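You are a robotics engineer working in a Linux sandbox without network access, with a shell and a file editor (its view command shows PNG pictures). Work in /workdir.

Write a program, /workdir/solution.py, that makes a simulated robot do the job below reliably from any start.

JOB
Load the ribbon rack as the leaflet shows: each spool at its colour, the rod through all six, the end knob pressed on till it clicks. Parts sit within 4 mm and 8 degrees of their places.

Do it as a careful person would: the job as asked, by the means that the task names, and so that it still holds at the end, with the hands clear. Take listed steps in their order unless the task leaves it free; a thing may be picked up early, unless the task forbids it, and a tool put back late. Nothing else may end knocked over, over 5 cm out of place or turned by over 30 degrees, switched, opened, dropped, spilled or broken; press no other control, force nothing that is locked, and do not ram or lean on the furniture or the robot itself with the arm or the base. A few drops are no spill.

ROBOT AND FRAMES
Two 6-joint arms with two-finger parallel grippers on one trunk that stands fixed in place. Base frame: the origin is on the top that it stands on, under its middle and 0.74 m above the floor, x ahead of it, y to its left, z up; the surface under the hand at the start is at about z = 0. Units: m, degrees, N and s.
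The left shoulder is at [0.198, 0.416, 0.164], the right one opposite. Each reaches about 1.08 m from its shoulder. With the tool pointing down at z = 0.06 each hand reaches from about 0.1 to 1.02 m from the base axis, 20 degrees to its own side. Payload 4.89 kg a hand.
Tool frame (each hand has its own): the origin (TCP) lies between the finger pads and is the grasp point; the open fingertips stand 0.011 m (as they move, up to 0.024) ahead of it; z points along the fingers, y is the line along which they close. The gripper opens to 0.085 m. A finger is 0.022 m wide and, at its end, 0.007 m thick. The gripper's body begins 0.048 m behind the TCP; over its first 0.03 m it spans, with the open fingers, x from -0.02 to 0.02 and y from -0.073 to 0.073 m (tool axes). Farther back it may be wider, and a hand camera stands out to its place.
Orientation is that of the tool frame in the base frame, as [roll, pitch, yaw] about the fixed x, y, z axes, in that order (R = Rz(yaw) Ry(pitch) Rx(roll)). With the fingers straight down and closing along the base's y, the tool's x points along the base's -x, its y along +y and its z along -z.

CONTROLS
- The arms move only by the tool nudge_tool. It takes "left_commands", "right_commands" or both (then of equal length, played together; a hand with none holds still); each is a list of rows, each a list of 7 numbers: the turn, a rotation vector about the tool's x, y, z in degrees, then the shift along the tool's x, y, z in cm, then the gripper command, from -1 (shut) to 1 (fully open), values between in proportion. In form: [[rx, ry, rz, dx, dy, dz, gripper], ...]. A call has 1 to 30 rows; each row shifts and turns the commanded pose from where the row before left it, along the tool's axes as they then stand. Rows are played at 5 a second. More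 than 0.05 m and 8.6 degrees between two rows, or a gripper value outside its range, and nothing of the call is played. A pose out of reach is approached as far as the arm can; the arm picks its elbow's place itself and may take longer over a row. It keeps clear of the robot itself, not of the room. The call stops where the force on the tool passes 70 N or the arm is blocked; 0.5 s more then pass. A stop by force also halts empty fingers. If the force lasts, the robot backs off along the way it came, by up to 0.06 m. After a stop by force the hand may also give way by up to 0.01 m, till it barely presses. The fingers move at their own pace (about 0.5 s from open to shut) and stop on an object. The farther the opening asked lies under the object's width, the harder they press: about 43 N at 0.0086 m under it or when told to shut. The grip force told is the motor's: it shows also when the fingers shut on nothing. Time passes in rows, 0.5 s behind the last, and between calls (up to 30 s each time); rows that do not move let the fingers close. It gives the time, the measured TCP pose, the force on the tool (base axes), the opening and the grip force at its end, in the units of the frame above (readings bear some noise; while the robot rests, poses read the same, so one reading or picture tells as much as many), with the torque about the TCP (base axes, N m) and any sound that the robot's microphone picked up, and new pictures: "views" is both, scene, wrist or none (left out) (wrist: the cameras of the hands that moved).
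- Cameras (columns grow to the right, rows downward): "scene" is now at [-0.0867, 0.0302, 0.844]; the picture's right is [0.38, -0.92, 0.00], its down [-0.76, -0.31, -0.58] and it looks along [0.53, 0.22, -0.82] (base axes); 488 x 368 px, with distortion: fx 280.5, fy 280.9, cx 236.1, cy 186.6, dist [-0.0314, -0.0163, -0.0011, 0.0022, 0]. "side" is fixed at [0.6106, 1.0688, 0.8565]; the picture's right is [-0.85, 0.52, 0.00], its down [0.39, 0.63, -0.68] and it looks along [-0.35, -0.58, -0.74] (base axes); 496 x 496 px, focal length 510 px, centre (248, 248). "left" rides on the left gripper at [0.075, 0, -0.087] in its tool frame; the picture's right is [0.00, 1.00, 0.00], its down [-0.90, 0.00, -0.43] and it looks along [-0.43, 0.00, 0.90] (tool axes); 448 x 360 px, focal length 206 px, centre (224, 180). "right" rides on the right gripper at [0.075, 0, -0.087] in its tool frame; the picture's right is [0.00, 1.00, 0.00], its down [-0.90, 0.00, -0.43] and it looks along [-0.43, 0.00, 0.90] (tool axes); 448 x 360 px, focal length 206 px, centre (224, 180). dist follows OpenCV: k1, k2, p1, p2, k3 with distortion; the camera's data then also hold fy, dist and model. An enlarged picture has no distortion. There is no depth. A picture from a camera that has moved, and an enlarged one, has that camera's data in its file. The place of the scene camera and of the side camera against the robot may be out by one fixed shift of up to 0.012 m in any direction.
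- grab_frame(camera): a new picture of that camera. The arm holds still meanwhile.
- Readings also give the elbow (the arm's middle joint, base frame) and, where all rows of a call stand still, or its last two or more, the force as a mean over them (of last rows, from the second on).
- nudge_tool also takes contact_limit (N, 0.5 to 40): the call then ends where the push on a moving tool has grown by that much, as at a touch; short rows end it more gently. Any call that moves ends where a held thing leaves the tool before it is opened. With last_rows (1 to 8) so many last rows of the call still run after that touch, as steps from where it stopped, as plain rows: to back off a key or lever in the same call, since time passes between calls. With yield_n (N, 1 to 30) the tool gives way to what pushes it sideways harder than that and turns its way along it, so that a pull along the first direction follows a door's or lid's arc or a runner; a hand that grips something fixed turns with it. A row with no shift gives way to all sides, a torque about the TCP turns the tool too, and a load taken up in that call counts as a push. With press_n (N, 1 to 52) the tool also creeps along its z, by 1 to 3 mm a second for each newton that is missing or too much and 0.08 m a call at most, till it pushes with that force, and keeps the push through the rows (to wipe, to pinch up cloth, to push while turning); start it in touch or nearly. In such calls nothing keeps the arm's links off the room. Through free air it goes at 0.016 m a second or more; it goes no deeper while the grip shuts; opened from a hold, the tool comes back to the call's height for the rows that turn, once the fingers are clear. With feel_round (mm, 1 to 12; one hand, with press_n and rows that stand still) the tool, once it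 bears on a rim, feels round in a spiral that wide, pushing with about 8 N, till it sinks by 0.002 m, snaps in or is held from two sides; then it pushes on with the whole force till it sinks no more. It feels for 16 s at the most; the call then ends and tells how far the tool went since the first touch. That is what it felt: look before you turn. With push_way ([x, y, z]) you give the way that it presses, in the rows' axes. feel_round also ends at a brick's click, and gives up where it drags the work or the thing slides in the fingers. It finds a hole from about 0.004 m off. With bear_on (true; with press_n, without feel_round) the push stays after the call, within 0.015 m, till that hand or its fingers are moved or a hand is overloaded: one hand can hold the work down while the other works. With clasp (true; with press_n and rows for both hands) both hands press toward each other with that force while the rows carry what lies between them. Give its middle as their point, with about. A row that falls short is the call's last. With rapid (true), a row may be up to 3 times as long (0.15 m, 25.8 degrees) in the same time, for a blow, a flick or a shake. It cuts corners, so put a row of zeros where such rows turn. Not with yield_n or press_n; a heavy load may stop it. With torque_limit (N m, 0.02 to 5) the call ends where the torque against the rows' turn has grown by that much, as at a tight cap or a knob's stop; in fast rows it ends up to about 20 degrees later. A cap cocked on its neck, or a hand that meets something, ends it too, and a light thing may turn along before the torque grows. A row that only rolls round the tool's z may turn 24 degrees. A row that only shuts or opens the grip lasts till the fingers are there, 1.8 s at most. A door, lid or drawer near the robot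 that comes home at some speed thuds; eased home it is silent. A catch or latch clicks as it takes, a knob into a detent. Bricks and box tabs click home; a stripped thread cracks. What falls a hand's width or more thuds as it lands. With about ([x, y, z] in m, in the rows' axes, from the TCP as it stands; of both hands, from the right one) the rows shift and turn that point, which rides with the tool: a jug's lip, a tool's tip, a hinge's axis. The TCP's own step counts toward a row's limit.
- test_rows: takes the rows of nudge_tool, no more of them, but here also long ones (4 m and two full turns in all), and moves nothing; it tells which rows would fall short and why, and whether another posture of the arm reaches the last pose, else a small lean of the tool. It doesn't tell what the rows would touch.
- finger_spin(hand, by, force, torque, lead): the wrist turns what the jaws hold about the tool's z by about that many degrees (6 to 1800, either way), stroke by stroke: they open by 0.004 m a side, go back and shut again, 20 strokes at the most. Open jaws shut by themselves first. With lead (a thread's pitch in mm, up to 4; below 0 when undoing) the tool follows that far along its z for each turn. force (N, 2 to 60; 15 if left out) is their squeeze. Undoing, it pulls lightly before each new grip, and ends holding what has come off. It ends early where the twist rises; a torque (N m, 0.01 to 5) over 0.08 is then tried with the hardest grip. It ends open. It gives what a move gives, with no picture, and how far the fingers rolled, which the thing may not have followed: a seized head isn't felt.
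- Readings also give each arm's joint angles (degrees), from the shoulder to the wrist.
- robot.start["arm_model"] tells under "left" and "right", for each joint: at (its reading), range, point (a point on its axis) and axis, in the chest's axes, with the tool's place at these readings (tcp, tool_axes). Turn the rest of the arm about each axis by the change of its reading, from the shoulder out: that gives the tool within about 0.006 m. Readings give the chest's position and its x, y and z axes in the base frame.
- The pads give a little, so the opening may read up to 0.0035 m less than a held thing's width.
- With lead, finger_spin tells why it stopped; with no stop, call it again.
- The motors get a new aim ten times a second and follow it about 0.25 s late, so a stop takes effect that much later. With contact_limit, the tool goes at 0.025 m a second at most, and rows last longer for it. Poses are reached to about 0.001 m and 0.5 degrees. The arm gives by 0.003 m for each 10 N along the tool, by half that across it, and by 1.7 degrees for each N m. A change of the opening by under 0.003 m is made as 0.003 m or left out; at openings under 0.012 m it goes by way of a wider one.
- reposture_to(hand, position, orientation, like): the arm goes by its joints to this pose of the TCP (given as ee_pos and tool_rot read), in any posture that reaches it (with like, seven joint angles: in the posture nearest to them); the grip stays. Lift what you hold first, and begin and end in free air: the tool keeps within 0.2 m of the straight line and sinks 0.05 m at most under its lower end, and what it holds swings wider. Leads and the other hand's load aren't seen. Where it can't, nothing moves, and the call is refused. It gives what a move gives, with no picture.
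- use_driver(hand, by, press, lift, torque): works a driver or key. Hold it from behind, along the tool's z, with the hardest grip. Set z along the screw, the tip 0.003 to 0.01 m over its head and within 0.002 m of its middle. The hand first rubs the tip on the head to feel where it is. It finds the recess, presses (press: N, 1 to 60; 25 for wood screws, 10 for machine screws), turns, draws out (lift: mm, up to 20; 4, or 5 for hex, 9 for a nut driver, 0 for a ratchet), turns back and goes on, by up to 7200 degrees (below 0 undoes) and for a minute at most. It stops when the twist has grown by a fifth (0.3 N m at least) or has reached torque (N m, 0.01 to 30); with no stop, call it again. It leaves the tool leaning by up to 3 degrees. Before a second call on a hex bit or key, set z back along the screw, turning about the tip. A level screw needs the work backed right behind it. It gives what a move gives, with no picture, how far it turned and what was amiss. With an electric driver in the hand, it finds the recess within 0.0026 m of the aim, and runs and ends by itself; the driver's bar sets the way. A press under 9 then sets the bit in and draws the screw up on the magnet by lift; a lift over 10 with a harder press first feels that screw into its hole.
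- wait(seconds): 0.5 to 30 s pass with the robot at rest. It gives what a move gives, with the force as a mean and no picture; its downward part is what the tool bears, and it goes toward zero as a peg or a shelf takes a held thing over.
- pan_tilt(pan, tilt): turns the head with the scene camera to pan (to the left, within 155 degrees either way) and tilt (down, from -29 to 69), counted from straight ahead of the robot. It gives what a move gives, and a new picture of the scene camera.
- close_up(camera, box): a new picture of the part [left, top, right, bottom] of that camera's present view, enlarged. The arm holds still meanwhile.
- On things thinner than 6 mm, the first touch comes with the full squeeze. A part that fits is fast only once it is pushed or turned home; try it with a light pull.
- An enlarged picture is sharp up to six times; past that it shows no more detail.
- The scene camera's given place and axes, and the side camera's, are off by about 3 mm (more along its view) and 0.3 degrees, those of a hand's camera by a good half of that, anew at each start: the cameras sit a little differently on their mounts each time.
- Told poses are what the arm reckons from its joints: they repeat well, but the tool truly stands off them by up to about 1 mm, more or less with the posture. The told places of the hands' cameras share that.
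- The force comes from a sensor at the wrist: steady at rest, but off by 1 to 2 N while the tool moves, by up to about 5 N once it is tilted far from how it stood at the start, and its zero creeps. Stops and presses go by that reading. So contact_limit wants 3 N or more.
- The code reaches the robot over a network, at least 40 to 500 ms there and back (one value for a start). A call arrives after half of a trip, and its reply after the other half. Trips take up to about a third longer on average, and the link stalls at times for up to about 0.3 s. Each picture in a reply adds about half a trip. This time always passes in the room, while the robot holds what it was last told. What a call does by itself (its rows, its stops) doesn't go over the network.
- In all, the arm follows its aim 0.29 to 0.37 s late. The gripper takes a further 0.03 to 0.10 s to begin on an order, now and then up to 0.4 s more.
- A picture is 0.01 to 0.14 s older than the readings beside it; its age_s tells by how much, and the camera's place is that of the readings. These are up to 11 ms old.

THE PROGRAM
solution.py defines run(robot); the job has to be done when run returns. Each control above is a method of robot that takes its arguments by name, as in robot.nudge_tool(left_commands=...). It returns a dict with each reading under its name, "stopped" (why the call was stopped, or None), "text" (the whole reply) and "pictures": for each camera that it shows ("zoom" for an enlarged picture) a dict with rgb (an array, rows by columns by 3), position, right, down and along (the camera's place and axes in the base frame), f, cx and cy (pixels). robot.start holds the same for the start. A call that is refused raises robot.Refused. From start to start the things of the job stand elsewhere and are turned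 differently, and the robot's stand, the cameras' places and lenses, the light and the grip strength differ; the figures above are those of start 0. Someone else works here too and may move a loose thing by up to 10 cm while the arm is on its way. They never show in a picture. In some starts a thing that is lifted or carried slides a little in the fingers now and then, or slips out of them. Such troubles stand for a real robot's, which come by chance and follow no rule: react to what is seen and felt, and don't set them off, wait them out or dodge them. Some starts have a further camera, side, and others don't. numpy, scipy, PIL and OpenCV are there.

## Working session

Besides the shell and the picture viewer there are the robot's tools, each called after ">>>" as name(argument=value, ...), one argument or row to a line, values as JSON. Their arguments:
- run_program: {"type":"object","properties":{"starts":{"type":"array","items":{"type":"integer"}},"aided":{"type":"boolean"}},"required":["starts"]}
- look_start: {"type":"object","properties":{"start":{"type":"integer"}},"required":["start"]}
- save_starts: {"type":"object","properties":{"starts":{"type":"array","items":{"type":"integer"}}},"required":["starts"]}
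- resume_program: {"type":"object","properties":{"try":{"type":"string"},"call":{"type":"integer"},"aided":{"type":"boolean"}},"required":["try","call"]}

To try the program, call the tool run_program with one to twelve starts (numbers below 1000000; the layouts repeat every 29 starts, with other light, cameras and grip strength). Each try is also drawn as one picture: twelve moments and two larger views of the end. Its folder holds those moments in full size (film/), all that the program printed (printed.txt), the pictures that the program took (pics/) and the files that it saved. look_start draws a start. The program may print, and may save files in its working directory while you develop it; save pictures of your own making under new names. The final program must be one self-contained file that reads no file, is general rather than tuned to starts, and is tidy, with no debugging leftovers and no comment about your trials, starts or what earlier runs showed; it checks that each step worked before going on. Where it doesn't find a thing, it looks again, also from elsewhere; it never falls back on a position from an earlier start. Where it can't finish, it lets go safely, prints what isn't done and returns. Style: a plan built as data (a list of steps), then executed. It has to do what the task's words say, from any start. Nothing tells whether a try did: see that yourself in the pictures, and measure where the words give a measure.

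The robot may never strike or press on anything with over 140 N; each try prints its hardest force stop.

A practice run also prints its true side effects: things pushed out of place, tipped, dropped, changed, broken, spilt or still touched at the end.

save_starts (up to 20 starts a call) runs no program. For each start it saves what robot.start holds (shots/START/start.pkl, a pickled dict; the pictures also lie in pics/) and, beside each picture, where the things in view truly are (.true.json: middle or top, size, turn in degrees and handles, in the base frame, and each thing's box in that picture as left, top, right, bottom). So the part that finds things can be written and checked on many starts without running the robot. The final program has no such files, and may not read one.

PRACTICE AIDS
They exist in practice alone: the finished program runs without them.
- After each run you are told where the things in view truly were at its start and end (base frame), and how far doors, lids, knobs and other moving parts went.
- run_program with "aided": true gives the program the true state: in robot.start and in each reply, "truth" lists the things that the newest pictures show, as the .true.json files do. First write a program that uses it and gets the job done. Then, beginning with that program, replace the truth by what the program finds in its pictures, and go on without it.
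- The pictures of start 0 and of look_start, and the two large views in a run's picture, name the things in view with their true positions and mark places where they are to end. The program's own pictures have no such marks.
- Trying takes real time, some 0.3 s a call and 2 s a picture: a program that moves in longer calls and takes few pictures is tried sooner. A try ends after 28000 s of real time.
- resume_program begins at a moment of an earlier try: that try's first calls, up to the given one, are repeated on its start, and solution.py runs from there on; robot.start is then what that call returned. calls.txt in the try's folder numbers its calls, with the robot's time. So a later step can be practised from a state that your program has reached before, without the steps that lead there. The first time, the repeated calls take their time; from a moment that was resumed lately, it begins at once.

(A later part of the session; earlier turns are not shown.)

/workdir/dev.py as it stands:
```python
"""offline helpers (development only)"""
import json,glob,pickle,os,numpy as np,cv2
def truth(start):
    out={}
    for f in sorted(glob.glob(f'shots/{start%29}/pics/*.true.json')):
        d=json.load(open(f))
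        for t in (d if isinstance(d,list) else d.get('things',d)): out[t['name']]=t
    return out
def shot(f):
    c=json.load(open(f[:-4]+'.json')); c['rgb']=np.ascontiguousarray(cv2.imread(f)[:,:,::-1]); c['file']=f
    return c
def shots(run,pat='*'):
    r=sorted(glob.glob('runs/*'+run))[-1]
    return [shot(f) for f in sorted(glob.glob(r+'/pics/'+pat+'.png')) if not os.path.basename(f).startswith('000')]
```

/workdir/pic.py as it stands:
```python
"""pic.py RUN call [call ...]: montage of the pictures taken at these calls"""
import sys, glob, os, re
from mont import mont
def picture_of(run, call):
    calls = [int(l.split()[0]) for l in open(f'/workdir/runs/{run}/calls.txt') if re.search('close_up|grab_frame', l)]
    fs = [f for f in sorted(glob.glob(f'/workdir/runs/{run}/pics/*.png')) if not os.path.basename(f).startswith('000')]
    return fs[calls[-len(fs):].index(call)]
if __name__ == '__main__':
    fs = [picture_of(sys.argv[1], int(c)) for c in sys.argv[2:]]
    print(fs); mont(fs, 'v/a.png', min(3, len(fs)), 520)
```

```bash
cd /workdir && cat src/i_job.py src/j_plan.py devwrap.py
```

```text
# ---------------------------------------------------------------- the steps of the job

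class Job(Worker):
    """Each step looks at how things stand, does what is left of it and checks the result."""

    HELD_PRESS, MOST_PRESS = 25.0, 55.0

    def undone(self):
        """What the job still lacks, in words."""
        fitted = self.table.fitted
        lacks = [f"the {colour} spool is not in its slot" for colour in COLOURS if colour not in fitted]
        lacks += ["the rod is not through"] * int(self.table.rod_out() > 2.5 * MM)
        return lacks + ["the knob has not clicked onto the rod"] * ("knob" not in fitted or not self.body.clicked)

    # Finding things.

    def find_work(self):
        table, pictures = self.table, []
        if table.board is not None:
            return
        for hand in HANDS:
            self.gather(hand)
        for x, y in ((0.3, 0.35), (0.34, 0.15), (0.36, 0.55)):
            for hand, side in (("right", -1), ("left", 1)):
                self.travel(hand, downward(x, side * y, self.HIGH))
                pictures.append(self.eyes.wide(hand))
            board = find_board(pictures)
            leaflet = None if board is None else find_leaflet(pictures, board)
            if leaflet is not None:
                table.board, table.leaflet = board, leaflet
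                return
        raise Trouble("the board and its leaflet are not to be seen")

    def overviews(self):
        """Ever more pictures of the board, from straight above and then from other sides, with the area to search."""
        (front, back), _ = self.table.area(0.06)
        corners = np.array([(x, y, 0) for x in (-0.175, 0.175) for y in (-0.225, 0.225)])
        rounds = ((0, 0, 0.2, 0.06), (180, 15, 0.3, 0.06), (90, 0, 0.12, 0.15), (-90, 0, 0.4, 0.3))
        for yaw, lean, spread, margin in rounds:
            pictures = []
            for y in (-spread, spread):
                middle = ((front + back) / 2, self.table.board[1, 3] + y, BOARD_TOP)
                with contextlib.suppress(NoRoom):
                    hand = self.face(middle + corners, 0.44, yaws=yaw + np.array([0, -25, 25]), leans=(lean,))
                    pictures.append(self.eyes.close(hand, middle + corners) if margin < 0.1 else self.eyes.wide(hand))
            if pictures:
                yield pictures, self.table.area(margin)

    def seek(self, names):
        """Look over the table until all the named parts are found."""
        table, missing = self.table, list(names)
        table.surveyed = False
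        for pictures, area in self.overviews():
            for name in list(missing):
                pose = self.locate(name, pictures, area)
                if pose is not None:
                    table.loose[name] = pose
                    missing.remove(name)
            if not missing:
                return
        raise Trouble(f"the {title(missing[0])} is not to be seen")

    def calibrate(self, hand):
        """Learn how the hand's camera sits on its mount, from the rack's dots seen from all sides."""
        if hand in self.eyes.checked:
            return
        self.inspect("rack", 0.26, hands=[hand])
        rack = self.table.pose("rack")
        dots, pictures = key_points("rack", rack), []
        options = self.planner.views(hand, dots, 0.24, range(0, 360, 15), (0, -25, 25))
        for yaw in (-135, -45, 45, 135):
            wanted = downward(0, 0, 0, yaw)
            pose, = self.planner.cheapest([(cost + np.linalg.norm(rotation_between(pose, wanted)) / 25, pose)
                                           for cost, pose in options], "look at the rack")
            self.travel(hand, pose)
            pictures.append(self.eyes.close(hand, dots))
        rack, found, mount = fit(pictures, shapes_of("rack"), rack, (0.01, 0.01, 0.5 * MM, 0, 0, 3), 6 * MM,
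                                 mount_freedom=(2 * MM,) * 3 + (0.2,) * 3)
        if np.mean(found) < 0.7:
            raise Trouble("the views of the rack do not agree")
        self.table.loose["rack"], self.eyes.mount[hand] = rack, mount
        self.eyes.checked.add(hand)

    def find_rack(self):
        self.seek(["rack"])

    def find_parts(self):
        """See what is in the rack and find every other part."""
        table = self.table
        self.review_slots()
        if "rest" in table.loose and "rod" not in table.loose and "knob" not in table.fitted:
            self.review_rod()
        missing = [name for name in ("rod", "knob", *COLOURS) if name not in table.fitted]
        if missing:
            self.seek(missing)
        if "rest" not in table.loose:
            rod = table.pose("rod")
            x, y, _ = place(rod @ shift(z=-ROD_LENGTH / 2))
            table.loose["rest"] = frame((x, y, BOARD_TOP), UP, np.cross(axis(rod), UP))
        table.surveyed = True

    def review_slots(self):
        """See from above which spools sit in their slots."""
        table = self.table
        rack = table.pose("rack")
        points = np.vstack([key_points("rack", rack)] + [key_points(name, rack @ seat(name)) for name in COLOURS])
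        picture = self.look(points, 0.27, dislike=above(apply(rack, [0, -0.03, 0])))
        self.refit_rack([picture])
        rack = table.pose("rack")
        for colour in COLOURS:
            pose, found, _ = fit([picture], shapes_of(colour, 1), rack @ seat(colour),
                                 (2 * MM, 2 * MM, MM, 0, 3, 3), 5 * MM, rack[:3, :3])
            if found[0] > 0.4 and distance(pose, rack @ seat(colour)) < 4.5 * MM:
                table.fitted[colour] = seat(colour)
                table.loose.pop(colour, None)
            elif "rod" not in table.fitted:
                table.fitted.pop(colour, None)

    def review_rod(self, other_stays=False):
        """See with the right hand's camera whether the rod is in the rack, and how far."""
        table = self.table
        rack, out = table.pose("rack"), min(table.rod_out(), 0.15)
        head = rack @ ROD_HOME @ shift(z=-out) @ ROD_HEAD
        picture = self.look(np.vstack([key_points("knob", head @ shift(z=-0.02)), key_points("rack", rack)[2:]]), 0.24,
                            hands=["right"], other_stays=other_stays,
                            dislike=above(apply(rack, [PLATE_OUTER + 0.02, -0.03, 0])))
        self.refit_rack([picture])
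        rack = table.pose("rack")
        guesses = [rack @ ROD_HOME @ shift(z=-z) for z in np.arange(0, out + 0.03, 0.01)]
        rod = find_on_axis("rod", [picture], guesses, rack)
        if rod is None:
            table.fitted.pop("rod", None)
        else:
            table.fitted["rod"] = inverse(rack) @ rod
            table.loose.pop("rod", None)

    # The rack and the spools.

    def turn_rack(self):
        """Stand the empty rack across the board, its purple end to the right, where both ends can be reached."""
        for _ in range(4):
            move = None if self.table.fitted else self.planner.rack_move()
            if move is None:
                return
            hand, grip, goal = move
            if self.take(hand, "rack", grip):
                self.rise(hand, 0.02)
                self.set_down(hand, goal)
            self.inspect("rack")
        raise Trouble("the rack does not come to stand where both its ends can be reached")

    def pick_up(self, name, ways):
        """Take a spool or the knob in a way that leads to its place; while there is none, set it on its rim."""
        for _ in range(6):
            try:
                hand, grip, stand = self.planner.taking(name, ways())
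            except NoRoom:
                self.inspect(name)
                hand, grip, stand = self.planner.taking(name, ways())
            if self.take(hand, name, grip):
                self.rise(hand, 0.035)
                if stand is None:
                    return hand
                self.set_down(hand, stand)
        raise Trouble(f"the {title(name)} does not stay in place")

    def load_spool(self, colour):
        """Stand the spool on its rim, take it from above and lower it into the slot at its dot."""
        body, table = self.body, self.table
        if colour in table.fitted:
            return
        hand = self.pick_up(colour, lambda: self.planner.seatings(colour))
        if not any(self.lower_spool(hand, colour) for _ in range(4)):
            raise Trouble(f"the {colour} spool does not go down into its slot")
        self.release(hand, 0.068)
        table.fitted[colour] = seat(colour)
        body.slide(hand, raised(body.aim[hand], 0.03), 0.01)
        self.rise(hand, 0.05)

    def lower_spool(self, hand, colour):
        """Measure the held spool and the rack in one picture and lower the spool. Returns whether it is seated."""
        body, table = self.body, self.table
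        over = self.planner.over_slot(colour, table.pose("rack"))
        self.travel(hand, raised(over, 0.074), [over])
        tool, dots = body.pose(hand), key_points("rack", table.pose("rack"))
        near = dots[np.argsort(np.linalg.norm(dots - place(tool @ shift(0.045)), axis=1))[:4]]
        picture = self.eyes.close(hand, np.vstack([near, key_points(colour, tool @ body.held[hand][1])]), 8 * MM)
        self.refit_spool(hand, picture)
        if self.refit_rack([picture], 2) > 5 * MM:
            return False
        rack, (_, held) = table.pose("rack"), body.held[hand]
        goal = with_part_at(frame(place(rack @ seat(colour)), over[:3, 0] @ rack[:3, 0] * rack[:3, 0]),
                            frame(place(held), axis(held) * axis(held)[0]))
        clear_of_plate = moved(goal, 1.5 * MM * goal[:3, 0] * (colour in ("red", "purple")))
        self.approach(hand, raised(clear_of_plate, 0.06))
        if not body.feel(hand, raised(clear_of_plate, 0.021), 4.0):
            self.settle(hand, raised(goal, 0.021))
            body.feel(hand, raised(body.aim[hand], -0.026), 4.0, 2.5 * MM)
        if self.way_to(hand, goal, -UP) < 3 * MM:
            return True
        body.slide(hand, raised(body.aim[hand], 0.06), 0.015)
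        return False

    def check_spools(self):
        if "rod" not in self.table.fitted:
            self.review_slots()
        for colour in COLOURS:
            if colour not in self.table.fitted:
                raise Trouble(f"the {colour} spool does not sit in its slot")

    # The rod.

    def start_rod(self):
        """Take the rod by its shaft and slide its first half in from the purple end."""
        table = self.table
        if "rod" in table.fitted:
            return
        heading = yaw_of(frame((0, 0, 0), UP, axis(table.pose("rod"))))
        self.inspect("rod", 0.24, hands=["right"], yaws=heading + np.array([-110, -90, -70, 70, 90, 110]))
        grip, hold = self.planner.rod_taking()
        self.take("right", "rod", grip, look=False)
        self.rise("right", 0.03)
        if not any(self.insert_rod(hold, drop) for drop in (0.5 * MM, 2 * MM, -MM)):
            raise Trouble("the rod does not slide in")
        table.fitted["rod"] = inverse(table.pose("rack")) @ self.release("right", OPENING["rod"])
        self.way_out.clear()
        self.rise("right", 0.05)

    def insert_rod(self, hold, drop):
        """Slide the held rod in, this much under the holes' middle. Returns whether it went in."""
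        body = self.body
        self.line_up_rod(hold)
        self.brace_rack()
        rack, (_, held) = self.table.pose("rack"), body.held["right"]
        before = with_part_at(raised(rack @ on_rod_axis(PLATE_OUTER + 4 * MM), -drop), held)
        inside = moved(before, -(Planner.ROD_FIRST_DEPTH + 4 * MM) * rack[:3, 0])
        self.way_out["right"] = moved(before, 0.016 * rack[:3, 0])
        if not body.feel("right", before, self.TOUCH):
            self.settle("right", before, 0.6 * MM, place(held))
            body.feel("right", moved(body.aim["right"], place(inside) - place(before)), 8.0)
        if self.way_to("right", inside, -rack[:3, 0]) < 0.02:
            return True
        body.slide("right", self.way_out["right"], 8 * MM)
        self.way_out.clear()
        self.unbrace_rack()
        return False

    def line_up_rod(self, hold):
        """Hold the rod before the purple plate and measure it against the rack with the other hand's camera."""
        body, table = self.body, self.table
        rack = table.pose("rack")
        before, inside = self.planner.threading(rack, *hold)
        self.travel("right", raised(before, 0.03), [before, inside])
        self.approach("right", before)
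        tool = body.pose("right")
        rod = tool @ body.held["right"][1]
        shaft = apply(rod, line((0, 0, -0.13), (0, 0, 0), 8))
        wood = solids_of("rest", table.pose("rest")) + solids_of("rack", rack)

        def dislike(camera):
            sight = unit(shaft - camera)
            behind = as_balls(line(shaft + 0.01 * sight, shaft + 0.08 * sight, 8).reshape(-1, 3))
            return 3 * np.abs(sight @ axis(rod)).mean() + 2 * (room_around(behind, wood) < 0.012)

        pictures = [self.look(np.vstack([shaft, key_points("rack", rack)[2:]]), 0.22, hands=["left"], other_stays=True,
                              dislike=dislike, yaws=range(0, 360, 15), leans=leans)
                    for leans in ((0, 12), (-25, -35, 50, 60))]
        self.refit_rack(pictures, 4)
        rod, found, _ = fit(pictures, lambda _: [("wood", 1, rod_end(0.13)), ("wood", 1, rod_end(0.02))], rod,
                            (5 * MM, 3 * MM, 8 * MM, 0.7, 3, 0), 0.012, frame(place(rod), axis(rod), UP)[:3, :3])
        if np.mean(found) < 0.5:
            raise Trouble("the rod does not lie in the fingers as it was taken")
        body.hold("right", "rod", inverse(tool) @ rod)

    def brace_rack(self):
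        """Set the left fingers behind the red plate, on both sides of its hole, unless they are there."""
        rack = self.table.pose("rack")
        brace, clear = (moved(self.planner.brace(rack), -gap * rack[:3, 0]) for gap in (1.5 * MM, 9.5 * MM))
        if distance(self.body.aim["left"], brace) > 8 * MM:
            self.body.set_opening("left", OPENING["rod"])
            self.travel("left", raised(clear, Planner.HOVER), [clear], other_stays=True)
            self.approach("left", clear)
            self.body.feel("left", brace, self.TOUCH, 2 * MM)

    def unbrace_rack(self):
        self.body.slide("left", moved(self.body.aim["left"], -8 * MM * self.table.pose("rack")[:3, 0]), 4 * MM)
        self.rise("left", Planner.HOVER)

    def push_rod(self):
        """Take the rod by its head and push it on, held level, until the head lies on the purple plate."""
        body, table = self.body, self.table
        if table.rod_out() < 2.5 * MM:
            return
        self.brace_rack()
        self.review_rod(other_stays=True)
        rack, grip = table.pose("rack"), self.planner.head_grip(table.pose("rod"))
        body.set_opening("right", OPENING["knob"])
        self.travel("right", raised(grip, 0.05), [grip], other_stays=True)
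        self.approach("right", grip)
        self.settle("right", grip, 0.6 * MM)
        self.shut("right", "knob")
        inward = -rack[:3, 0]
        home, aim = (moved(pose, table.rod_out() * inward) for pose in (body.pose("right"), body.aim["right"]))
        for aside, drop in ((0, 0.5), (0, 1.5), (0, -1), (1, 0.5), (-1, 0.5), (0, 2.5)):
            goal = moved(aim, rack[:3, :3] @ [-4 * MM, aside * MM, -drop * MM])
            body.feel("right", goal, 12.0)
            out = self.way_to("right", home, inward)
            table.fitted["rod"] = ROD_HOME @ shift(z=-max(out, 0))
            if out < 1.5 * MM:
                break
            body.slide("right", moved(goal, -(out + 0.012) * inward), 5 * MM)
        body.set_opening("right", OPENING["knob"])
        self.unbrace_rack()
        self.rise("right", Planner.HOVER)
        self.review_rod()
        if table.rod_out() > 2.5 * MM:
            raise Trouble("the rod's head does not lie on the purple plate")

    # The knob.

    def fit_knob(self):
        """Press the knob onto the rod's tip, with the right fingers behind the rod's head, until it clicks."""
        body, table = self.body, self.table
        if "knob" in table.fitted:
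            return
        self.refit_rack([self.look(key_points("rack", table.pose("rack"))[:4], 0.24, hands=["left"])])
        self.inspect("knob")
        self.pick_up("knob", self.planner.knob_grips)
        self.back_rod()
        body.clicked = False
        if not any(self.offer_knob(drop) for drop in (0, 1.5 * MM, -1.5 * MM)):
            raise Trouble("the knob does not go onto the rod")
        self.squeeze(self.HELD_PRESS)
        self.release("left", WIDTH["knob"] + 8 * MM)
        if not body.clicked:
            self.push_knob()
        if not body.clicked:
            raise Trouble("the knob does not click")
        table.fitted["knob"] = KNOB_HOME
        body.expect_free("left", body.play({hand: straight(body.aim[hand], self.way_out.pop(hand)) for hand in HANDS}))
        for hand in HANDS:
            self.rise(hand, Planner.HOVER)

    def back_rod(self):
        """Set the shut right fingers behind the rod's head."""
        body, table = self.body, self.table
        rack, end = table.pose("rack"), place(ROD_HOME)[0] + ROD_LENGTH
        behind = self.planner.backstop(rack, end + 0.012)
        body.set_opening("right", 0.0)
        self.travel("right", raised(behind, Planner.HOVER), [behind])
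        self.approach("right", behind)
        self.way_out["right"] = behind
        body.feel("right", self.planner.backstop(rack, end + 0.5 * MM), self.TOUCH, 2 * MM)

    def offer_knob(self, drop):
        """Slide the knob onto the rod's tip, this much under the hole's middle. Returns whether it went on."""
        body, table = self.body, self.table
        if "left" in self.way_out:
            body.slide("left", self.way_out.pop("left"), 5 * MM)
        knob = raised(table.pose("rack") @ KNOB_HOME, -drop)
        far = with_part_at(knob @ shift(z=-0.03), body.held["left"][1])
        self.travel("left", raised(far, 0.03), [far], other_stays=True)
        self.refit_knob("left")
        held = body.held["left"][1]
        far, near, home = (with_part_at(knob @ shift(z=-gap), held) for gap in (0.03, 0.018, 0))
        self.approach("left", far)
        self.way_out["left"] = far
        self.approach("left", near)
        self.settle("left", near, 0.4 * MM, place(held))
        body.feel("left", moved(body.aim["left"], place(home) - place(near)), 4.0, 2 * MM)
        return self.way_to("left", home, axis(knob)) < 7 * MM

    def squeeze(self, most):
        """Move the hands toward each other until the knob clicks or they press so hard; ease off where they stand."""
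        body, along = self.body, self.table.pose("rack")[:3, 0]
        aims, poses, unloaded = dict(body.aim), {hand: body.pose(hand) for hand in HANDS}, body.force("left")
        steps = {"left": 1.2 * MM * along, "right": -0.8 * MM * along}
        for _ in range(25):
            stopped = body.play({hand: [moved(body.aim[hand], steps[hand])] for hand in HANDS})
            if body.clicked or stopped or (unloaded - body.force("left")) @ along > most:
                break
        else:
            raise Trouble("the hands find nothing to press on")
        eased = {hand: moved(aims[hand], -self.way_to(hand, poses[hand], along) * along) for hand in HANDS}
        body.play({hand: straight(body.aim[hand], eased[hand], 3 * MM) for hand in HANDS})

    def push_knob(self):
        """Press the knob, which hangs on the rod's tip, home with the corners of the shut left fingers."""
        body, knob = self.body, self.table.pose("rack") @ KNOB_HOME
        lean = angle_between(axis(body.aim["left"]), axis(knob))
        behind, home = (with_part_at(knob, inverse(leaning_grip(KNOB_HALF, 0.0, lean, WIDTH["knob"] + gap)))
                        for gap in (8 * MM, 0))
        self.way_out["left"] = behind
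        body.slide("left", behind, 8 * MM)
        body.set_opening("left", 0.0)
        self.settle("left", behind)
        body.feel("left", moved(body.aim["left"], place(home) - place(behind)), 4.0, 2 * MM)
        self.squeeze(self.MOST_PRESS)

    def check_knob(self):
        """See that the knob sits on the rod, against the red plate."""
        table = self.table
        rack = table.pose("rack")
        picture = self.look(np.vstack([key_points("knob", rack @ KNOB_HOME), key_points("rack", rack)[:4]]), 0.22,
                            dislike=above(apply(rack, [-PLATE_OUTER - 0.02, -0.03, 0])))
        self.refit_rack([picture])
        rack = table.pose("rack")
        knob = find_on_axis("knob", [picture], [rack @ KNOB_HOME], rack)
        if knob is None or distance(knob, rack @ KNOB_HOME) > 4 * MM:
            table.fitted.pop("knob")
            raise Trouble("the knob does not sit against the red plate")


# ---------------------------------------------------------------- the plan

Step = collections.namedtuple("Step", "what action arguments", defaults=[()])

PLAN = [
    Step("find the board", Job.find_work),
    Step("find the rack", Job.find_rack),
    *[Step(f"check the {hand} camera", Job.calibrate, [hand]) for hand in HANDS],
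    Step("find the parts", Job.find_parts),
    Step("stand the rack where both ends can be reached", Job.turn_rack),
    *[Step(f"put the {colour} spool at its dot", Job.load_spool, [colour]) for colour in COLOURS],
    Step("check the six spools", Job.check_spools),
    Step("start the rod in the purple end", Job.start_rod),
    Step("push the rod through", Job.push_rod),
    Step("press the knob on at the red end", Job.fit_knob),
    Step("check the knob", Job.check_knob),
    Step("take the hands clear", Job.withdraw),
]
RETREAT = [Step("let go", Job.let_go), Step("take the hands clear", Job.withdraw)]
ATTEMPTS = 8


def run(robot):
    """Work through the plan. After a trouble, retreat and go through it again: finished steps pass at once."""
    job, steps = Job(robot), collections.deque(PLAN)
    failures = collections.Counter()
    while steps:
        step = steps.popleft()
        try:
            step.action(job, *step.arguments)
        except (Trouble, ValueError, cv2.error) as trouble:
            print(f"Could not {step.what}: {trouble}.")
            failures[step.what] += 1
            if max(failures.values()) < ATTEMPTS:
                steps = collections.deque(RETREAT + PLAN)
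            elif failures[step.what] == ATTEMPTS:
                steps = collections.deque(RETREAT)
    undone = job.undone()
    print("Not done: " + "; ".join(undone) + "." if undone else "The rack is loaded and the knob has clicked.")


# ======== development logging (not part of the final file)
import time as _time, traceback as _tb
_LOG = []
def _log(*a):
    with open("log.txt", "a") as f: print(*a, file=f)
def _pp(p):
    return "None" if p is None else f"{np.round(place(p) * 1000, 1).tolist()} z{np.round(axis(p), 3).tolist()} yaw {yaw_of(p):.1f}"
_N = [0]; _TRUTH = {}
_call = Body.call
def _logged_call(self, control, **k):
    _N[0] += 1
    r = _call(self, control, **k)
    for t in r.get("truth") or []:
        if isinstance(t, dict): _TRUTH[t["name"]] = t
    hs = [h for h in HANDS if h + "_commands" in k]
    opts = {a: b for a, b in k.items() if not a.endswith("_commands")}
    txt = " ".join(f"{h} x{len(k[h + '_commands'])} at {np.round(place(self.pose(h)) * 1000, 1).tolist()} miss {np.round((place(self.pose(h)) - place(self.aim[h])) * 1000, 1).tolist()} {np.linalg.norm(rotation_between(self.pose(h), self.aim[h])):.2f}deg F {np.round(self.force(h), 1).tolist()} w {self.opening(h) * 1000:.1f}" for h in hs)
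    extra = [l for l in r["text"].split("\n") if any(w in l.lower() for w in ("sound", "click", "thud", "heard", "short"))]
    _log(f"  #{_N[0]} t={r.get('clock')} {'' if control == 'nudge_tool' else control} {str(opts).replace('contact_limit', 'cl') if opts else ''} {txt} {('STOP ' + ('touch' if 'changed by as much' in r['stopped'] else r['stopped'])) if r.get('stopped') else ''} {extra or ''}")
    return r
Body.call = _logged_call
_fit = fit
_DEPTH = [0]
def fit(pictures, shapes, guess, *a, **k):
    r = _fit(pictures, shapes, guess, *a, **k)
    if not _DEPTH[0]:
        _log(f"    fit {_pp(r[0])} moved {np.round((place(r[0]) - place(guess)) * 1000, 1).tolist()} found {[round(float(v), 2) for v in r[1]] if len(r[1]) < 9 else round(float(np.mean(r[1])), 2)}" + (f" mount {np.round(place(r[2]) * 1000, 2).tolist()} {np.round(rotation_between(np.eye(4), r[2]), 2).tolist()}" if "mount_freedom" in k else ""))
    return r
_locate = Worker.locate
def _logged_locate(self, name, pictures, area):
    _DEPTH[0] += 1
    try: r = _locate(self, name, pictures, area)
    finally: _DEPTH[0] -= 1
    t = _TRUTH.get({"rack": "ribbon rack", "rod": "spool rod", "knob": "rod end knob"}.get(name, name + " ribbon spool"))
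    e = ""
    if t and r is not None:
        c = r @ {"rack": shift(0, -0.0055, 0.031), "rod": shift(z=-ROD_LENGTH / 2)}.get(name, np.eye(4))
        e = f"ERR {np.round((place(c) - t['centre']) * 1000, 1).tolist()} true yaw {t['yaw']} tilt {t['tilt']}"
    _log(f"    locate {name}: {_pp(r)} {e}")
    return r
Worker.locate = _logged_locate
_tinit = Trouble.__init__
def _logged_trouble(self, *a):
    _log("!! TROUBLE", *a); _tinit(self, *a)
Trouble.__init__ = _logged_trouble
import pickle as _pickle, base64 as _b64, zlib as _zlib
def _save(job, what):
    b = job.body
    st = dict(what=what, table=job.table.__dict__, mount=job.eyes.mount, asked=b.asked, held=b.held, taken_at=job.taken_at, way_out=job.way_out, checked=job.eyes.checked, clicked=b.clicked, offsets=job.eyes.offsets, cast=job.eyes.cast, aim=b.aim, n=_N[0],
              start={k: v for k, v in _START[0].items() if k not in ("truth", "pictures", "text")},
              pics={h: {k: v for k, v in _START[0]["pictures"][h].items() if k != "rgb"} for h in HANDS})
    with open(f"state_{_N[0]:03d}.pkl", "wb") as f: _pickle.dump(st, f)
_START = [None]; _RESUME = None
_jinit = Job.__init__
def _job_init(self, robot):
    if _RESUME is None:
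        _START[0] = robot.start
        return _jinit(self, robot)
    st = _pickle.loads(_zlib.decompress(_b64.b64decode(_RESUME)))
    class Fake: pass
    fake = Fake(); fake.start = _START[0] = dict(st["start"], pictures={h: dict(p, rgb=np.zeros((360, 448, 3))) for h, p in st["pics"].items()})
    _jinit(self, fake)
    b = self.body; b.robot = robot; b.asked, b.aim = st["asked"], st["aim"]
    self.table.__dict__.update(st["table"]); self.eyes.mount = st["mount"]; _N[0] = st["n"]
    for h, v in st["held"].items():
        if v: b.hold(h, *v)
    self.taken_at, self.way_out, self.eyes.checked = st["taken_at"], st["way_out"], st["checked"]; b.clicked = st.get("clicked", False); self.eyes.offsets = st.get("offsets", self.eyes.offsets); self.eyes.cast = st.get("cast", self.eyes.cast)
    b.call("wait", seconds=0.5)
    _SKIP[0] = st["what"]
Job.__init__ = _job_init
def _wrap_step(what, step):
    def f(job, *a):
        if _SKIP[0] not in (None, what): return
        _SKIP[0] = None
        _log(f"== {what} (call {_N[0]}, cpu {_time.process_time():.0f})"); _JOB[0] = job
        _save(job, what)
        return step(job, *a)
    return f
_JOB = [None]
_SKIP = [None]
PLAN = [Step(w, _wrap_step(w, s), a) for w, s, a in PLAN]
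RETREAT = [Step(w, _wrap_step(w, s), a) for w, s, a in RETREAT]
```

```bash
cd /workdir && ls runs | tail -50 | tr '\n' ' '; echo; ls runs/041_start7529 | head; head -c 1500 runs/041_start7529/calls.txt; echo; cat st.py; cat p1.py; cat /tmp/k1.py /tmp/kl.py
```

```text
035_start229 035_start95 035_start99 036_start400 036_start401 036_start402 036_start403 036_start404 036_start405 036_start406 036_start407 036_start408 036_start409 037_start410 037_start411 037_start412 037_start413 037_start414 037_start415 037_start416 037_start417 037_start418 037_start419 038_start420 038_start421 038_start422 038_start423 038_start424 038_start425 038_start426 038_start427 038_start428 038_start429 039_start429 040_start429 041_start1001 041_start10859 041_start11939 041_start13001 041_start2050 041_start3107 041_start4213 041_start5333 041_start6471 041_start7529 041_start8641 041_start9777 042_start7529 043_start7529 044_start18 
calls.txt
film
film.png
pics
printed.txt
solution.py
1 1.3 s nudge_tool
2 2.6 s nudge_tool
3 6.1 s nudge_tool
4 6.2 s grab_frame
5 11.2 s nudge_tool
6 11.2 s grab_frame
7 13.3 s nudge_tool
8 13.4 s close_up
9 16.8 s nudge_tool
10 16.8 s close_up
11 22.0 s nudge_tool
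12 22.1 s close_up
13 24.5 s nudge_tool
14 24.6 s close_up
15 27.9 s nudge_tool
16 28.0 s close_up
17 31.6 s nudge_tool
18 31.7 s close_up
19 34.8 s nudge_tool
20 34.9 s close_up
21 38.4 s nudge_tool
22 42.7 s nudge_tool
23 42.8 s close_up
24 47.5 s nudge_tool
25 47.5 s close_up
26 54.6 s nudge_tool
27 57.6 s nudge_tool
28 57.7 s close_up
29 61.5 s nudge_tool
30 61.5 s close_up
31 64.9 s nudge_tool
32 65.0 s close_up
33 68.5 s nudge_tool
34 71.6 s nudge_tool
35 71.6 s close_up
36 75.2 s nudge_tool
37 75.3 s close_up
38 78.7 s nudge_tool
39 78.8 s close_up
40 81.0 s nudge_tool
41 83.3 s nudge_tool
42 83.4 s close_up
43 85.4 s nudge_tool
44 88.5 s nudge_tool
45 90.3 s nudge_tool
46 91.4 s nudge_tool
47 96.7 s nudge_tool
48 98.2 s nudge_tool
49 100.2 s nudge_tool
50 101.2 s nudge_tool
51 102.5 s nudge_tool
52 104.0 s nudge_tool
53 106.0 s nudge_tool
54 106.0 s close_up
55 111.3 s nudge_tool
56 111.4 s close_up
57 113.1 s nudge_tool
58 116.2 s nudge_tool
59 117.1 s nudge_tool
60 118.0 s nudge_tool
61 119.9 s nudge_tool
62 120.9 s nudge_tool
63 124.5 s nudge_tool
64 126.0 s nudge_tool
65 127.8 s nudge_tool
66 128.9 s nudge_tool
67 130.2 s nudge_tool
68 131.7 s nudge_tool
69 133.4 s nudge_tool
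70 133.4 s close_up
71 135.4 s nudge_tool
72 138.5 s nudge_tool
73 140.2 s nudg
"""load a saved state offline: from st import *; job = load('014_start35', 258)"""
import glob, pickle, numpy as np
src = "".join(open(f).read() for f in sorted(glob.glob('/workdir/src/*.py')))
exec(compile(src, "solution_src", "exec"), globals())
from dev import shot, shots, truth
np.set_printoptions(precision=4, suppress=True, linewidth=160)
def load(run, call):
    st = pickle.load(open(f'/workdir/runs/{run}/state_{call:03d}.pkl', 'rb'))
    class Fake: pass
    fake = Fake(); fake.start = dict(st["start"], pictures={h: dict(p, rgb=np.zeros((360, 448, 3))) for h, p in st["pics"].items()})
    job = Job(fake); b = job.body
    b.asked, b.aim = st["asked"], st["aim"]
    b.reading = dict(b.reading)
    for h in HANDS:
        b.reading[h + "_ee_pos"] = place(b.aim[h]); b.reading[h + "_tool_rot"] = Rotation.from_matrix(b.aim[h][:3, :3]).as_euler("xyz", degrees=True)
        b.reading[h + "_grip_width"] = WIDTH[st["held"][h][0]] if st["held"][h] else b.asked[h]
        if st["held"][h]: b.hold(h, *st["held"][h])
    job.table.__dict__.update(st["table"]); job.eyes.mount = st["mount"]; job.taken_at = st["taken_at"]; job.way_out = st["way_out"]
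    return job
"""offline planner check on the true layouts"""
from dev import *
import sys,time
for f in ('a_base','b_arm','c_body','d_vision','e_finders','f_table','g_planner'): exec(open(f'src/{f}.py').read())
class R: pass
def world(s):
    T=truth(s); r=R(); r.start=pickle.load(open(f'shots/{s}/start.pkl','rb'))
    b=Body(r); t=Table(); t.surveyed=True
    rest=T.get('rod rest') or T.get('spool rod')
    if rest is None or 'ribbon rack' not in T: return None
    yaw=T['rod rest']['yaw']+90 if 'rod rest' in T else 0
    t.board=level(*rest['centre'][:2],0,yaw)@shift(0.015,0.2); t.leaflet=t.board@shift(0.0625)
    rk=T['ribbon rack']; t.loose['rack']=level(*rk['centre'][:2],0.009,rk['yaw'])@shift(y=0.0055)
    t.loose['rest']=level(*rest['centre'][:2],0.009,yaw)
    t.loose['rod']=t.loose['rest']@shift(0,0.1225,0.021)@turn(x=-90)
    if 'rod end knob' in T: t.loose['knob']=shift(*T['rod end knob']['centre'])@turn(x=180)
    for c in COLOURS:
        k=T.get(c+' ribbon spool')
        if k is None: continue
        loc=apply(inverse(t.board),k['centre'])
        out=np.array([-1,0,0.]) if loc[0]+0.26<0.39-abs(loc[1]) else np.array([0,np.sign(loc[1]),0.])
        a=np.radians(k['tilt']); t.loose[c]=frame(k['centre'],-(UP*np.cos(a)+out*np.sin(a)))
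    return b,t,Planner(b,t)
if __name__=='__main__':
  for s in (map(int,sys.argv[1:]) if sys.argv[1:] else range(29)):
    w=world(s)
    if w is None: print(s,'incomplete'); continue
    b,t,p=w; t0=time.time(); line=f'{s} yb={t.board[1,3]:.2f} '
    orig=Planner.cheapest; last=[0]
    def ch(o,what):
        r=orig(o,what); last[0]=min(x[0] for x in o); return r
    p.cheapest=ch
    try:
        m=p.rack_move()
        if m:
            h,g,goal=m; y0=yaw_of(t.loose['rack']); t.loose['rack']=goal@inverse(g)@t.loose['rack']
            line+=f"rack {h[0]} {y0:.0f}->{yaw_of(t.loose['rack']):.0f} {np.round(place(inverse(t.board)@t.loose['rack'])[:2],2)} c{last[0]:.1f} |"
        else: line+=f"rack stays {yaw_of(t.loose['rack']):.0f} c{p.rack_cost([t.loose['rack']])[0]:.1f} |"
    except Trouble as e: line+=str(e)
    for c in COLOURS:
        if c not in t.loose: line+=f' {c}?'; continue
        try:
            h,g,d=p.standing_up(c); lean=np.degrees(np.arcsin(-(inverse(g)@t.loose[c])[0,2]))
            line+=f' {c[0]}:{h[0]}{lean:.0f} c{last[0]:.1f}'
            t.loose[c]=d@inverse(g)@t.loose[c]; h,g=p.cheapest(p.seatings(c),'seat'); line+=h[0]
        except Trouble as e: line+=f' [{e}]'
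        del t.loose[c]; t.fitted[c]=seat(c)
    if 'knob' in t.loose: line+=' knob '+str([round(float(o[0]),1) for o in p.knob_grips()])
    print(line,f'{time.time()-t0:.0f}s',flush=True)
from kl import *
run='041_start5333'
for c in [348,358,362,364,367,369,371,373,375,399,401,404,406,408,410,413]:
    p,=pics_of(run,[c])
    area=((0.295,0.325),(0.49,0.52))
    k=find_round('knob',[p],area,lambda point,r: BOARD_TOP)
    if k is None: print(c,None); continue
    top = place(k) + KNOB_HALF * UP
    m,r=(p.sample(p.rgb,p.project(top+circle(rad))[None]).mean() for rad in (3.5*MM,8.5*MM))
    _,found,_=fit([p],shapes_of('knob'),k,(0,0,0,0,0,0),2*MM)
    print(c, place(k), axis(k), 'mid/ring %.2f'%(m/r), 'found %.2f'%found[0], '->', axis(with_bore_seen(k,[p]))[2].round(2), 'cam', place(p.pose))
from st import *
from pic import picture_of
import re
def pics_of(run, calls, hand='left'):
    cast = cast_of(shot(f'runs/{run}/pics/000_{hand}.png'))
    return [Picture(shot(picture_of(run,c)), np.eye(4), cast) for c in calls]
```

```bash
cd /workdir && cat src/d_vision.py; cat x_drop.py
```

```text
# ---------------------------------------------------------------- pictures

def ramp(values, low, high):
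    return np.clip((values - low) / (high - low), 0, 1)


def likeness(hsv, ranges):
    """How well colours lie within the ranges of hue, saturation and brightness, from 0 to 1."""
    (first, last), (palest, deepest), (darkest, lightest) = ranges
    hue, saturation, value = np.moveaxis(hsv, -1, 0)
    off = np.abs((hue - (first + last) / 2 + 180) % 360 - 180) - (last - first) / 2
    return (ramp(off, 2, -2) * ramp(saturation, palest - 0.05, palest + 0.05)
            * ramp(saturation, deepest + 0.05, deepest - 0.05)
            * ramp(value, 0.8 * darkest, 1.2 * darkest) * ramp(value, 1.1 * lightest, 0.9 * lightest))


def grey_of(rgb, cast, darkest=50):
    """The middle colour of the pixels that are nearly grey under this colour cast, and neither dark nor white."""
    pixels = rgb[::4, ::4].reshape(-1, 3)
    greys = pixels[(np.ptp(pixels / cast, axis=1) < 0.2 * (pixels / cast).max(1))
                   & (pixels.min(1) > darkest) & (pixels.max(1) < 240)]
    return np.median(greys, 0) if len(greys) > 200 else np.float32(128 * cast / np.mean(cast))


def cast_of(shot):
    """The colour in which a camera shows the board, judged by the gripper and the other greys of a wide picture."""
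    rgb = cv2.blur(np.asarray(shot["rgb"], np.float32), (3, 3))
    rows, columns, _ = rgb.shape
    gripper = rgb[-rows // 15:, columns * 3 // 8:columns * 5 // 8].mean((0, 1)) + 1
    return grey_of(rgb, grey_of(rgb, gripper, 25), 25) * BOARD_BLUISHNESS


class Picture:
    """A hand camera's picture, with its greys made neutral."""

    def __init__(self, shot, mount, cast):
        self.pose = frame(shot["position"], shot["along"], shot["right"]) @ mount
        self.focal, self.centre = shot["f"], np.array([shot["cx"], shot["cy"]]) - 0.5
        rgb = cv2.GaussianBlur(np.asarray(shot["rgb"], np.float32), (0, 0), 0.7)
        balanced, clipped = rgb / grey_of(rgb, cast), ramp(rgb, 246, 253)
        self.rgb = balanced + clipped * (balanced.max(-1, keepdims=True) - balanced)
        self.glare, self._fields = clipped[..., 0] > 0.3, {}

    def field(self, tint):
        """How well each pixel matches the tint, from 0 to 1."""
        if tint not in self._fields:
            hsv = cv2.cvtColor(self.rgb, cv2.COLOR_RGB2HSV)
            self._fields[tint] = likeness(hsv, TINTS[tint])
            self._fields[tint][self.glare] = likeness(hsv[self.glare], GLARE_TINTS.get(tint, TINTS[tint]))
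        return self._fields[tint]

    def against_wood(self, point):
        """A copy in which the wood's brightness is 1, and which is dark from the point's row down."""
        picture = copy.copy(self)
        picture.rgb, picture._fields = self.rgb.copy(), {}
        picture.rgb /= np.average(self.rgb.max(-1), weights=self.field("wood") + 1e-6)
        picture.rgb[max(0, int(self.project(point)[1])):] = 0.2
        return picture

    def local(self, points):
        return (points - place(self.pose)) @ self.pose[:3, :3]

    def project(self, points):
        local = self.local(points)
        return self.centre + self.focal * local[..., :2] / np.maximum(local[..., 2:], MM)

    def shows(self, pixels, margin=0):
        return ((pixels > margin) & (pixels < np.array(self.rgb.shape[1::-1]) - 1 - margin)).all(-1)

    @staticmethod
    def sample(image, pixels):
        return cv2.remap(image, pixels.astype(np.float32), None, cv2.INTER_LINEAR)

    def outline(self, cloud, spacing=4):
        """Points along the outline of a convex cloud, with their pixels and outward normals."""
        pixels = self.project(cloud)
        corners = cv2.convexHull(pixels.astype(np.float32), returnPoints=False)[:, 0]
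        corners = np.append(corners, corners[0])
        sides = np.diff(pixels[corners], axis=0)
        walked = np.append(0, np.cumsum(np.linalg.norm(sides, axis=1)))
        count = int(np.clip(walked[-1] / spacing, 16, 160))
        stops = (np.arange(count) + 0.5) / count * walked[-1]
        side = np.searchsorted(walked, stops) - 1
        share = ((stops - walked[side]) / np.diff(walked)[side])[:, None]
        points = cloud[corners[side]] * (1 - share) + cloud[corners[side + 1]] * share
        return points, self.project(points), unit(sides[side, ::-1] * [1, -1])

    def edges(self, tint, sign, pixels, normals, reach):
        """How far along each normal the tint ends (begins, with sign -1), and how clearly."""
        width = max(2, round(reach / 2))
        steps = np.arange(-reach - width, reach + width + 1, 0.5)
        lines = pixels[:, None] + steps[:, None] * normals[:, None]
        sums = np.cumsum(self.sample(self.field(tint), lines), 1)
        span = 2 * width
        drop = sign * (2 * sums[:, span:-span - 1] - sums[:, :-2 * span - 1] - sums[:, 2 * span:-1]) / span
        where = steps[span:-span - 1] + 0.25
        best = np.argmax(drop - 0.15 * np.abs(where) / reach, 1)
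        clarity = np.clip(drop[np.arange(len(best)), best], 0, 1)
        colours = self.sample(self.rgb, lines)
        slope = (np.diff(colours, axis=1) ** 2).sum(-1)[:, span:-span]
        slope = slope * (np.abs(where - where[best, None]) <= 2.5) + 1e-9
        return (slope * where).sum(1) / slope.sum(1), clarity


def fit(pictures, shapes, guess, freedom, reach=8 * MM, axes=np.eye(3), mount_freedom=(0,) * 6):
    """Move a part until its outlines lie on the edges in the pictures.

    `shapes` gives the part's outlines as (tint, sign, convex cloud) for a camera at a point of its frame.
    `freedom` holds the spreads of three shifts and three turns along `axes`; `mount_freedom` those of the
    camera on its mount. Returns the pose, each outline's share that was found and the mount's correction.
    """
    spread = np.concatenate([np.multiply(f, [1, 1, 1] + [math.pi / 180] * 3) for f in (freedom, mount_freedom)])
    state, pose, mount = np.zeros(12), guess, np.eye(4)
    for wide in (reach, reach, reach / 2, reach / 4, MM, MM):
        rows, misses, weights, found = [], [], [], []
        for picture in map(copy.copy, pictures):
            picture.pose = picture.pose @ mount
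            for tint, sign, cloud in shapes(apply(inverse(pose), place(picture.pose))):
                points, pixels, normals = picture.outline(apply(pose, cloud))
                seen = picture.shows(pixels, 3)
                if seen.mean() < 0.25:
                    continue
                local, normals = picture.local(points[seen]), normals[seen]
                scale = picture.focal / local[:, 2].mean()
                miss, clarity = picture.edges(tint, sign, pixels[seen], normals, max(2, round(wide * scale)))
                pull = np.column_stack([normals, -(normals * local[:, :2]).sum(1) / local[:, 2]])
                pull *= picture.focal / local[:, 2:]
                push = pull @ picture.pose[:3, :3].T
                rows.append(np.hstack([push @ axes, np.cross(points[seen] - place(pose), push) @ axes,
                                       -pull, -np.cross(local, pull)]) * spread)
                misses.append(miss)
                weights.append(np.column_stack([clarity ** 2, np.full(len(miss), max(0.6, wide * scale / 3))]))
                found.append(np.sum(ramp(clarity, 0.1, 0.4) * (np.abs(miss) < max(1.5, 0.8 * MM * scale))) / len(seen))
        if not rows:
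            return guess, [0.0], mount
        rows, misses, (trust, tolerance) = np.vstack(rows), np.concatenate(misses), np.vstack(weights).T
        step = np.zeros(12)
        for _ in range(6):
            weight = 0.25 * trust / (1 + ((rows @ step - misses) / tolerance) ** 2)
            step = np.linalg.solve(rows.T * weight @ rows + np.eye(12), rows.T * weight @ misses - state)
        state += step
        move, swing, slip, tip = (state * spread).reshape(4, 3)
        pose = turn(*np.degrees(axes @ swing)) @ guess
        pose[:3, 3] = place(guess) + axes @ move
        mount = shift(*slip) @ turn(*np.degrees(tip))
    return pose, found, mount


def search(pictures, pattern, area, yaws=(0,), step=3 * MM, count=1):
    """The level poses within the area (x range, y range) at which a pattern matches best, with their scores.

    A pattern is a list of (tint, weight, points); the z of its points is their height in the base frame.
    """
    margin = math.ceil(max(np.hypot(*points[:, :2].T).max() for _, _, points in pattern) / step) + 1
    xs, ys = (low + step * np.arange(-margin, round((high - low) / step) + margin + 1) for low, high in area)
    grid = np.stack(np.meshgrid(xs, ys, indexing="ij"), -1)
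    maps = []
    for tint, _, points in pattern:
        plane = np.dstack([grid, np.full(grid.shape[:2], points[0, 2])])
        layers = [picture.sample(picture.field(tint), picture.project(plane)) for picture in pictures]
        maps.append(cv2.blur(np.max(layers, 0), (2, 2)))
    rows, columns = len(xs) - 2 * margin, len(ys) - 2 * margin
    best, best_yaw = np.full((rows, columns), -9.0), np.zeros((rows, columns))
    for yaw in yaws:
        score = np.zeros((rows, columns), np.float32)
        for layer, (_, weight, points) in zip(maps, pattern):
            for i, j, _ in margin + np.round(apply(turn(z=yaw), points) / step).astype(int):
                score += np.float32(weight / len(points)) * layer[i:i + rows, j:j + columns]
        best_yaw[score > best] = yaw
        best = np.maximum(best, score)
    matches = []
    for _ in range(count):
        i, j = np.unravel_index(np.argmax(best), best.shape)
        matches.append((level(xs[i + margin], ys[j + margin], 0, best_yaw[i, j]), best[i, j]))
        cv2.circle(best, (int(j), int(i)), round(0.025 / step), -9.0, -1)
    return matches

_play = Body.play; _due = {}
def _drop_play(self, waypoints, **o):
    if not _due:
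        rng = np.random.default_rng(int(abs(self.robot.start["pictures"]["left"]["position"][0]) * 1e4) + int(np.asarray(self.robot.start["pictures"]["left"]["rgb"]).sum()))
        _due.update(rod=int(rng.integers(4, 12)), knob=int(rng.integers(1, 16)), none=0)
        print(_due)
    for hand, poses in waypoints.items():
        name = self.held[hand] and self.held[hand][0]
        if name in _due and len(waypoints) == 1 and not o:
            if _due[name] < len(poses):
                n = _due.pop(name)
                if n: _play(self, {hand: poses[:n]})
                print("dropping", name, np.round(place(self.pose(hand)), 3)); _log("DROP", name)
                self.call("nudge_tool", **{hand + "_commands": [[0] * 6 + [2 * (WIDTH[name] + 0.008) / FULL_OPENING - 1]]})
                self.call("nudge_tool", **{hand + "_commands": [[0] * 6 + [-1]]})
                self.check_grips()
                return _play(self, {hand: poses[n:]})
            _due[name] -= len(poses)
    return _play(self, waypoints, **o)
Body.play = _drop_play
ATTEMPTS = 4
```

```bash
cd /workdir && nproc && (for k in 0 1 2 3; do python3 p1.py $(seq $k 4 28) > /tmp/p1_old_$k.txt 2>&1 & done; wait) && cat /tmp/p1_old_*.txt | sort -n | cut -c1-220
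```

```text
2
0 yb=0.34 rack l -107->-90 [-0.11  0.  ] c2.1 | r:l55 c1.5l o:l45 c1.8l y:l55 c1.5l g:l45 c2.0l b:l45 c1.6l p:l55 c1.4l knob [0.7, 1.0, 1.0] 12s
1 yb=-0.25 rack r -14->-89 [-0.12 -0.  ] c2.0 | r:r65 c2.5r o:r45 c1.9r y:r74 c1.8r g:r45 c1.9r b:r45 c1.5r p:r55 c1.4r knob [0.7, 0.8, 1.1] 13s
2 yb=0.36 rack l -86->-90 [-0.09  0.06] c2.1 | r:l55 c1.7l o:l45 c2.4l y:l55 c1.3l g:l45 c2.5l b:l45 c1.9l p:l55 c1.6l knob [0.9, 0.8, 1.3] 13s
3 yb=0.34 rack l -19->-90 [-0.08  0.01] c2.9 | r:l55 c1.3l o:l45 c1.9l y:l55 c1.5l g:l55 c1.8l b:l45 c1.8l p:l55 c1.8l knob [0.4, 0.6, 0.9] 11s
4 yb=0.34 rack l -25->-90 [-0.11 -0.  ] c2.3 | r:l55 c2.0l o:l45 c1.8l y:l55 c1.4l g:l55 c2.6l b:l45 c1.6l p:l55 c1.5l knob [0.5, 0.8, 1.0] 11s
5 yb=0.34 rack l 104->-90 [-0.11  0.  ] c3.1 | r:l55 c1.6l o:l55 c1.5l y:l55 c1.4l g:l45 c2.8l b:l45 c1.6l p:l55 c1.4l knob [0.5, 0.7, 0.8] 11s
6 yb=0.33 rack l 12->-91 [-0.11  0.  ] c2.7 | r:l55 c1.9l o:l55 c1.9l y:l55 c1.6l g:l45 c1.9l b:l45 c1.4l p:l55 c1.4l knob [0.7, 0.9, 1.1] 11s
7 yb=-0.23 rack l -178->-90 [-0.09  0.02] c2.4 | r:r45 c2.6r o:r45 c1.6l y:r55 c2.0l g:r55 c1.6r b:l55 c1.5r p:r55 c1.5r knob [0.6, 0.7, 1.1] 12s
8 yb=0.34 rack l 170->-90 [-0.09  0.03] c2.5 | r:l55 c2.0l o:l45 c1.8l y:l55 c1.3l g:l55 c2.0l b:l45 c1.6l p:l55 c1.5l knob [0.5, 0.8, 0.9] 12s
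9 yb=0.32 rack l -81->-89 [-0.11  0.02] c2.2 | r:l45 c2.2l o:l45 c2.9l y:l45 c1.5l g:l45 c2.1l b:l45 c1.7l p:l45 c2.0r knob [0.6, 0.7, 1.2] 12s
10 yb=0.32 rack l -9->-90 [-0.09  0.03] c2.9 | r:l55 c1.5l o:l45 c1.9l y:l55 c1.6l g:l45 c2.5l b:l55 c1.7l p:l55 c1.6l knob [0.5, 0.7, 0.9] 12s
11 yb=0.34 rack l 28->-90 [-0.11  0.  ] c2.4 | r:l55 c1.9l o:l45 c2.0l y:l55 c1.4l g:l45 c1.7l b:l45 c1.6l p:l55 c1.4l knob [0.5, 0.7, 0.8] 11s
12 yb=0.34 rack stays -90 c1.4 | r:l45 c1.9l o:l45 c1.8l y:l55 c1.2l g:l45 c2.3l b:l45 c1.7l p:l55 c1.5l knob [0.5, 0.7, 0.8] 12s
13 yb=0.34 rack l 29->-90 [-0.11  0.02] c2.4 | r:l45 c2.4l o:l55 c1.9l y:l55 c1.5l g:l55 c1.9l b:l45 c1.8l p:l55 c1.5l knob [0.6, 0.9, 1.1] 12s
14 yb=0.31 rack l 160->-90 [-0.11  0.  ] c2.6 | r:l45 c2.3l o:l45 c1.9l y:l45 c1.6l g:l45 c2.1l b:l45 c1.8l p:l55 c1.6l knob [0.6, 0.7, 1.2] 12s
15 yb=0.34 rack l 149->-102 [-0.09 -0.01] c2.8 | r:l55 c1.6l o:l45 c2.1l y:l55 c1.3l g:l55 c2.1l b:l45 c1.7l p:l55 c1.5l knob [0.4, 0.6, 0.7] 12s
16 yb=0.33 rack l -20->-103 [-0.09 -0.03] c3.3 | r:l55 c1.6l o:l55 c1.8l y:l65 c1.6l g:l45 c2.1l b:l55 c1.6l p:l55 c1.5l knob [0.6, 0.9, 1.0] 11s
17 yb=0.34 rack l 167->-90 [-0.12  0.  ] c2.6 | r:l55 c1.9l o:l55 c1.6l y:l55 c1.5l g:l45 c2.1l b:l45 c1.6l p:l55 c1.4l knob [0.5, 0.7, 0.7] 11s
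18 yb=0.34 rack l 2->-99 [-0.08 -0.03] c5.1 | r:l55 c1.7l o:l45 c2.2l y:l55 c2.0l g:l45 c2.3l b:l45 c2.2l p:l55 c2.0r knob [0.5, 0.7, 1.1] 9s
19 yb=0.34 rack stays -104 c2.0 | r:l45 c1.9l o:l45 c2.5l y:l55 c1.4l g:l55 c1.9l b:l55 c1.5l p:l55 c1.5l knob [0.4, 0.7, 0.8] 11s
20 yb=0.36 rack l -113->-90 [-0.09  0.03] c2.4 | r:l55 c1.9l o:l45 c1.7l y:l55 c1.3l g:l65 c2.0l b:l45 c1.8l p:l55 c1.5l knob [0.5, 0.8, 0.8] 11s
21 yb=0.32 rack l -89->-101 [-0.09 -0.01] c2.7 | r:l55 c2.0l o:l45 c2.5l y:l55 c1.6l g:l55 c3.0l b:l55 c1.8l p:l55 c1.8l knob [0.6, 0.7, 1.2] 11s
22 yb=0.34 rack l -85->-90 [-0.09  0.03] c2.1 | r:l55 c1.7l o:l55 c1.6l y:l55 c1.5l g:l45 c1.6l b:l45 c1.4l p:l55 c1.5l knob [0.8, 1.0, 1.0] 12s
23 yb=0.34 rack stays -92 c2.5 | r:l55 c1.7l o:l55 c2.0l y:l55 c1.7l g:l45 c2.4l b:l45 c1.5l p:l55 c1.5l knob [1.2, 1.3, 1.4] 10s
24 yb=0.05 rack stays -91 c1.9 | r:r55 c1.4l o:l45 c2.0l y:r55 c1.3l g:l55 c1.6l b:l45 c1.5l p:l55 c1.5l knob [1.1, 1.3, 1.5] 11s
25 yb=-0.27 rack r -170->-90 [-0.12  0.  ] c2.3 | r:r55 c1.9r o:l45 c1.4l y:r55 c1.9r g:l55 c1.6r b:r55 c1.8r p:r65 c1.5r knob [0.5, 0.7, 0.8] 11s
26 yb=0.34 rack stays -91 c2.7 | r:l45 c1.8l o:l55 c2.3l y:l55 c1.7l g:l45 c2.4l b:l45 c1.8l p:l55 c1.7l knob [0.5, 0.7, 1.1] 11s
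27 yb=-0.24 rack r -169->-90 [-0.11 -0.02] c2.1 | r:r55 c2.2r o:r45 c1.8r y:r74 c1.8r g:r55 c1.5r b:r45 c1.4r p:r55 c1.4r knob [1.0, 1.2, 1.8] 12s
28 yb=0.32 rack l -89->-89 [-0.09  0.  ] c2.8 | r:l45 c1.6l o:l45 c2.2l y:l55 c1.7l g:l45 c2.2l b:l55 c1.5l p:l55 c1.6l knob [0.8, 1.1, 1.2] 5s
```

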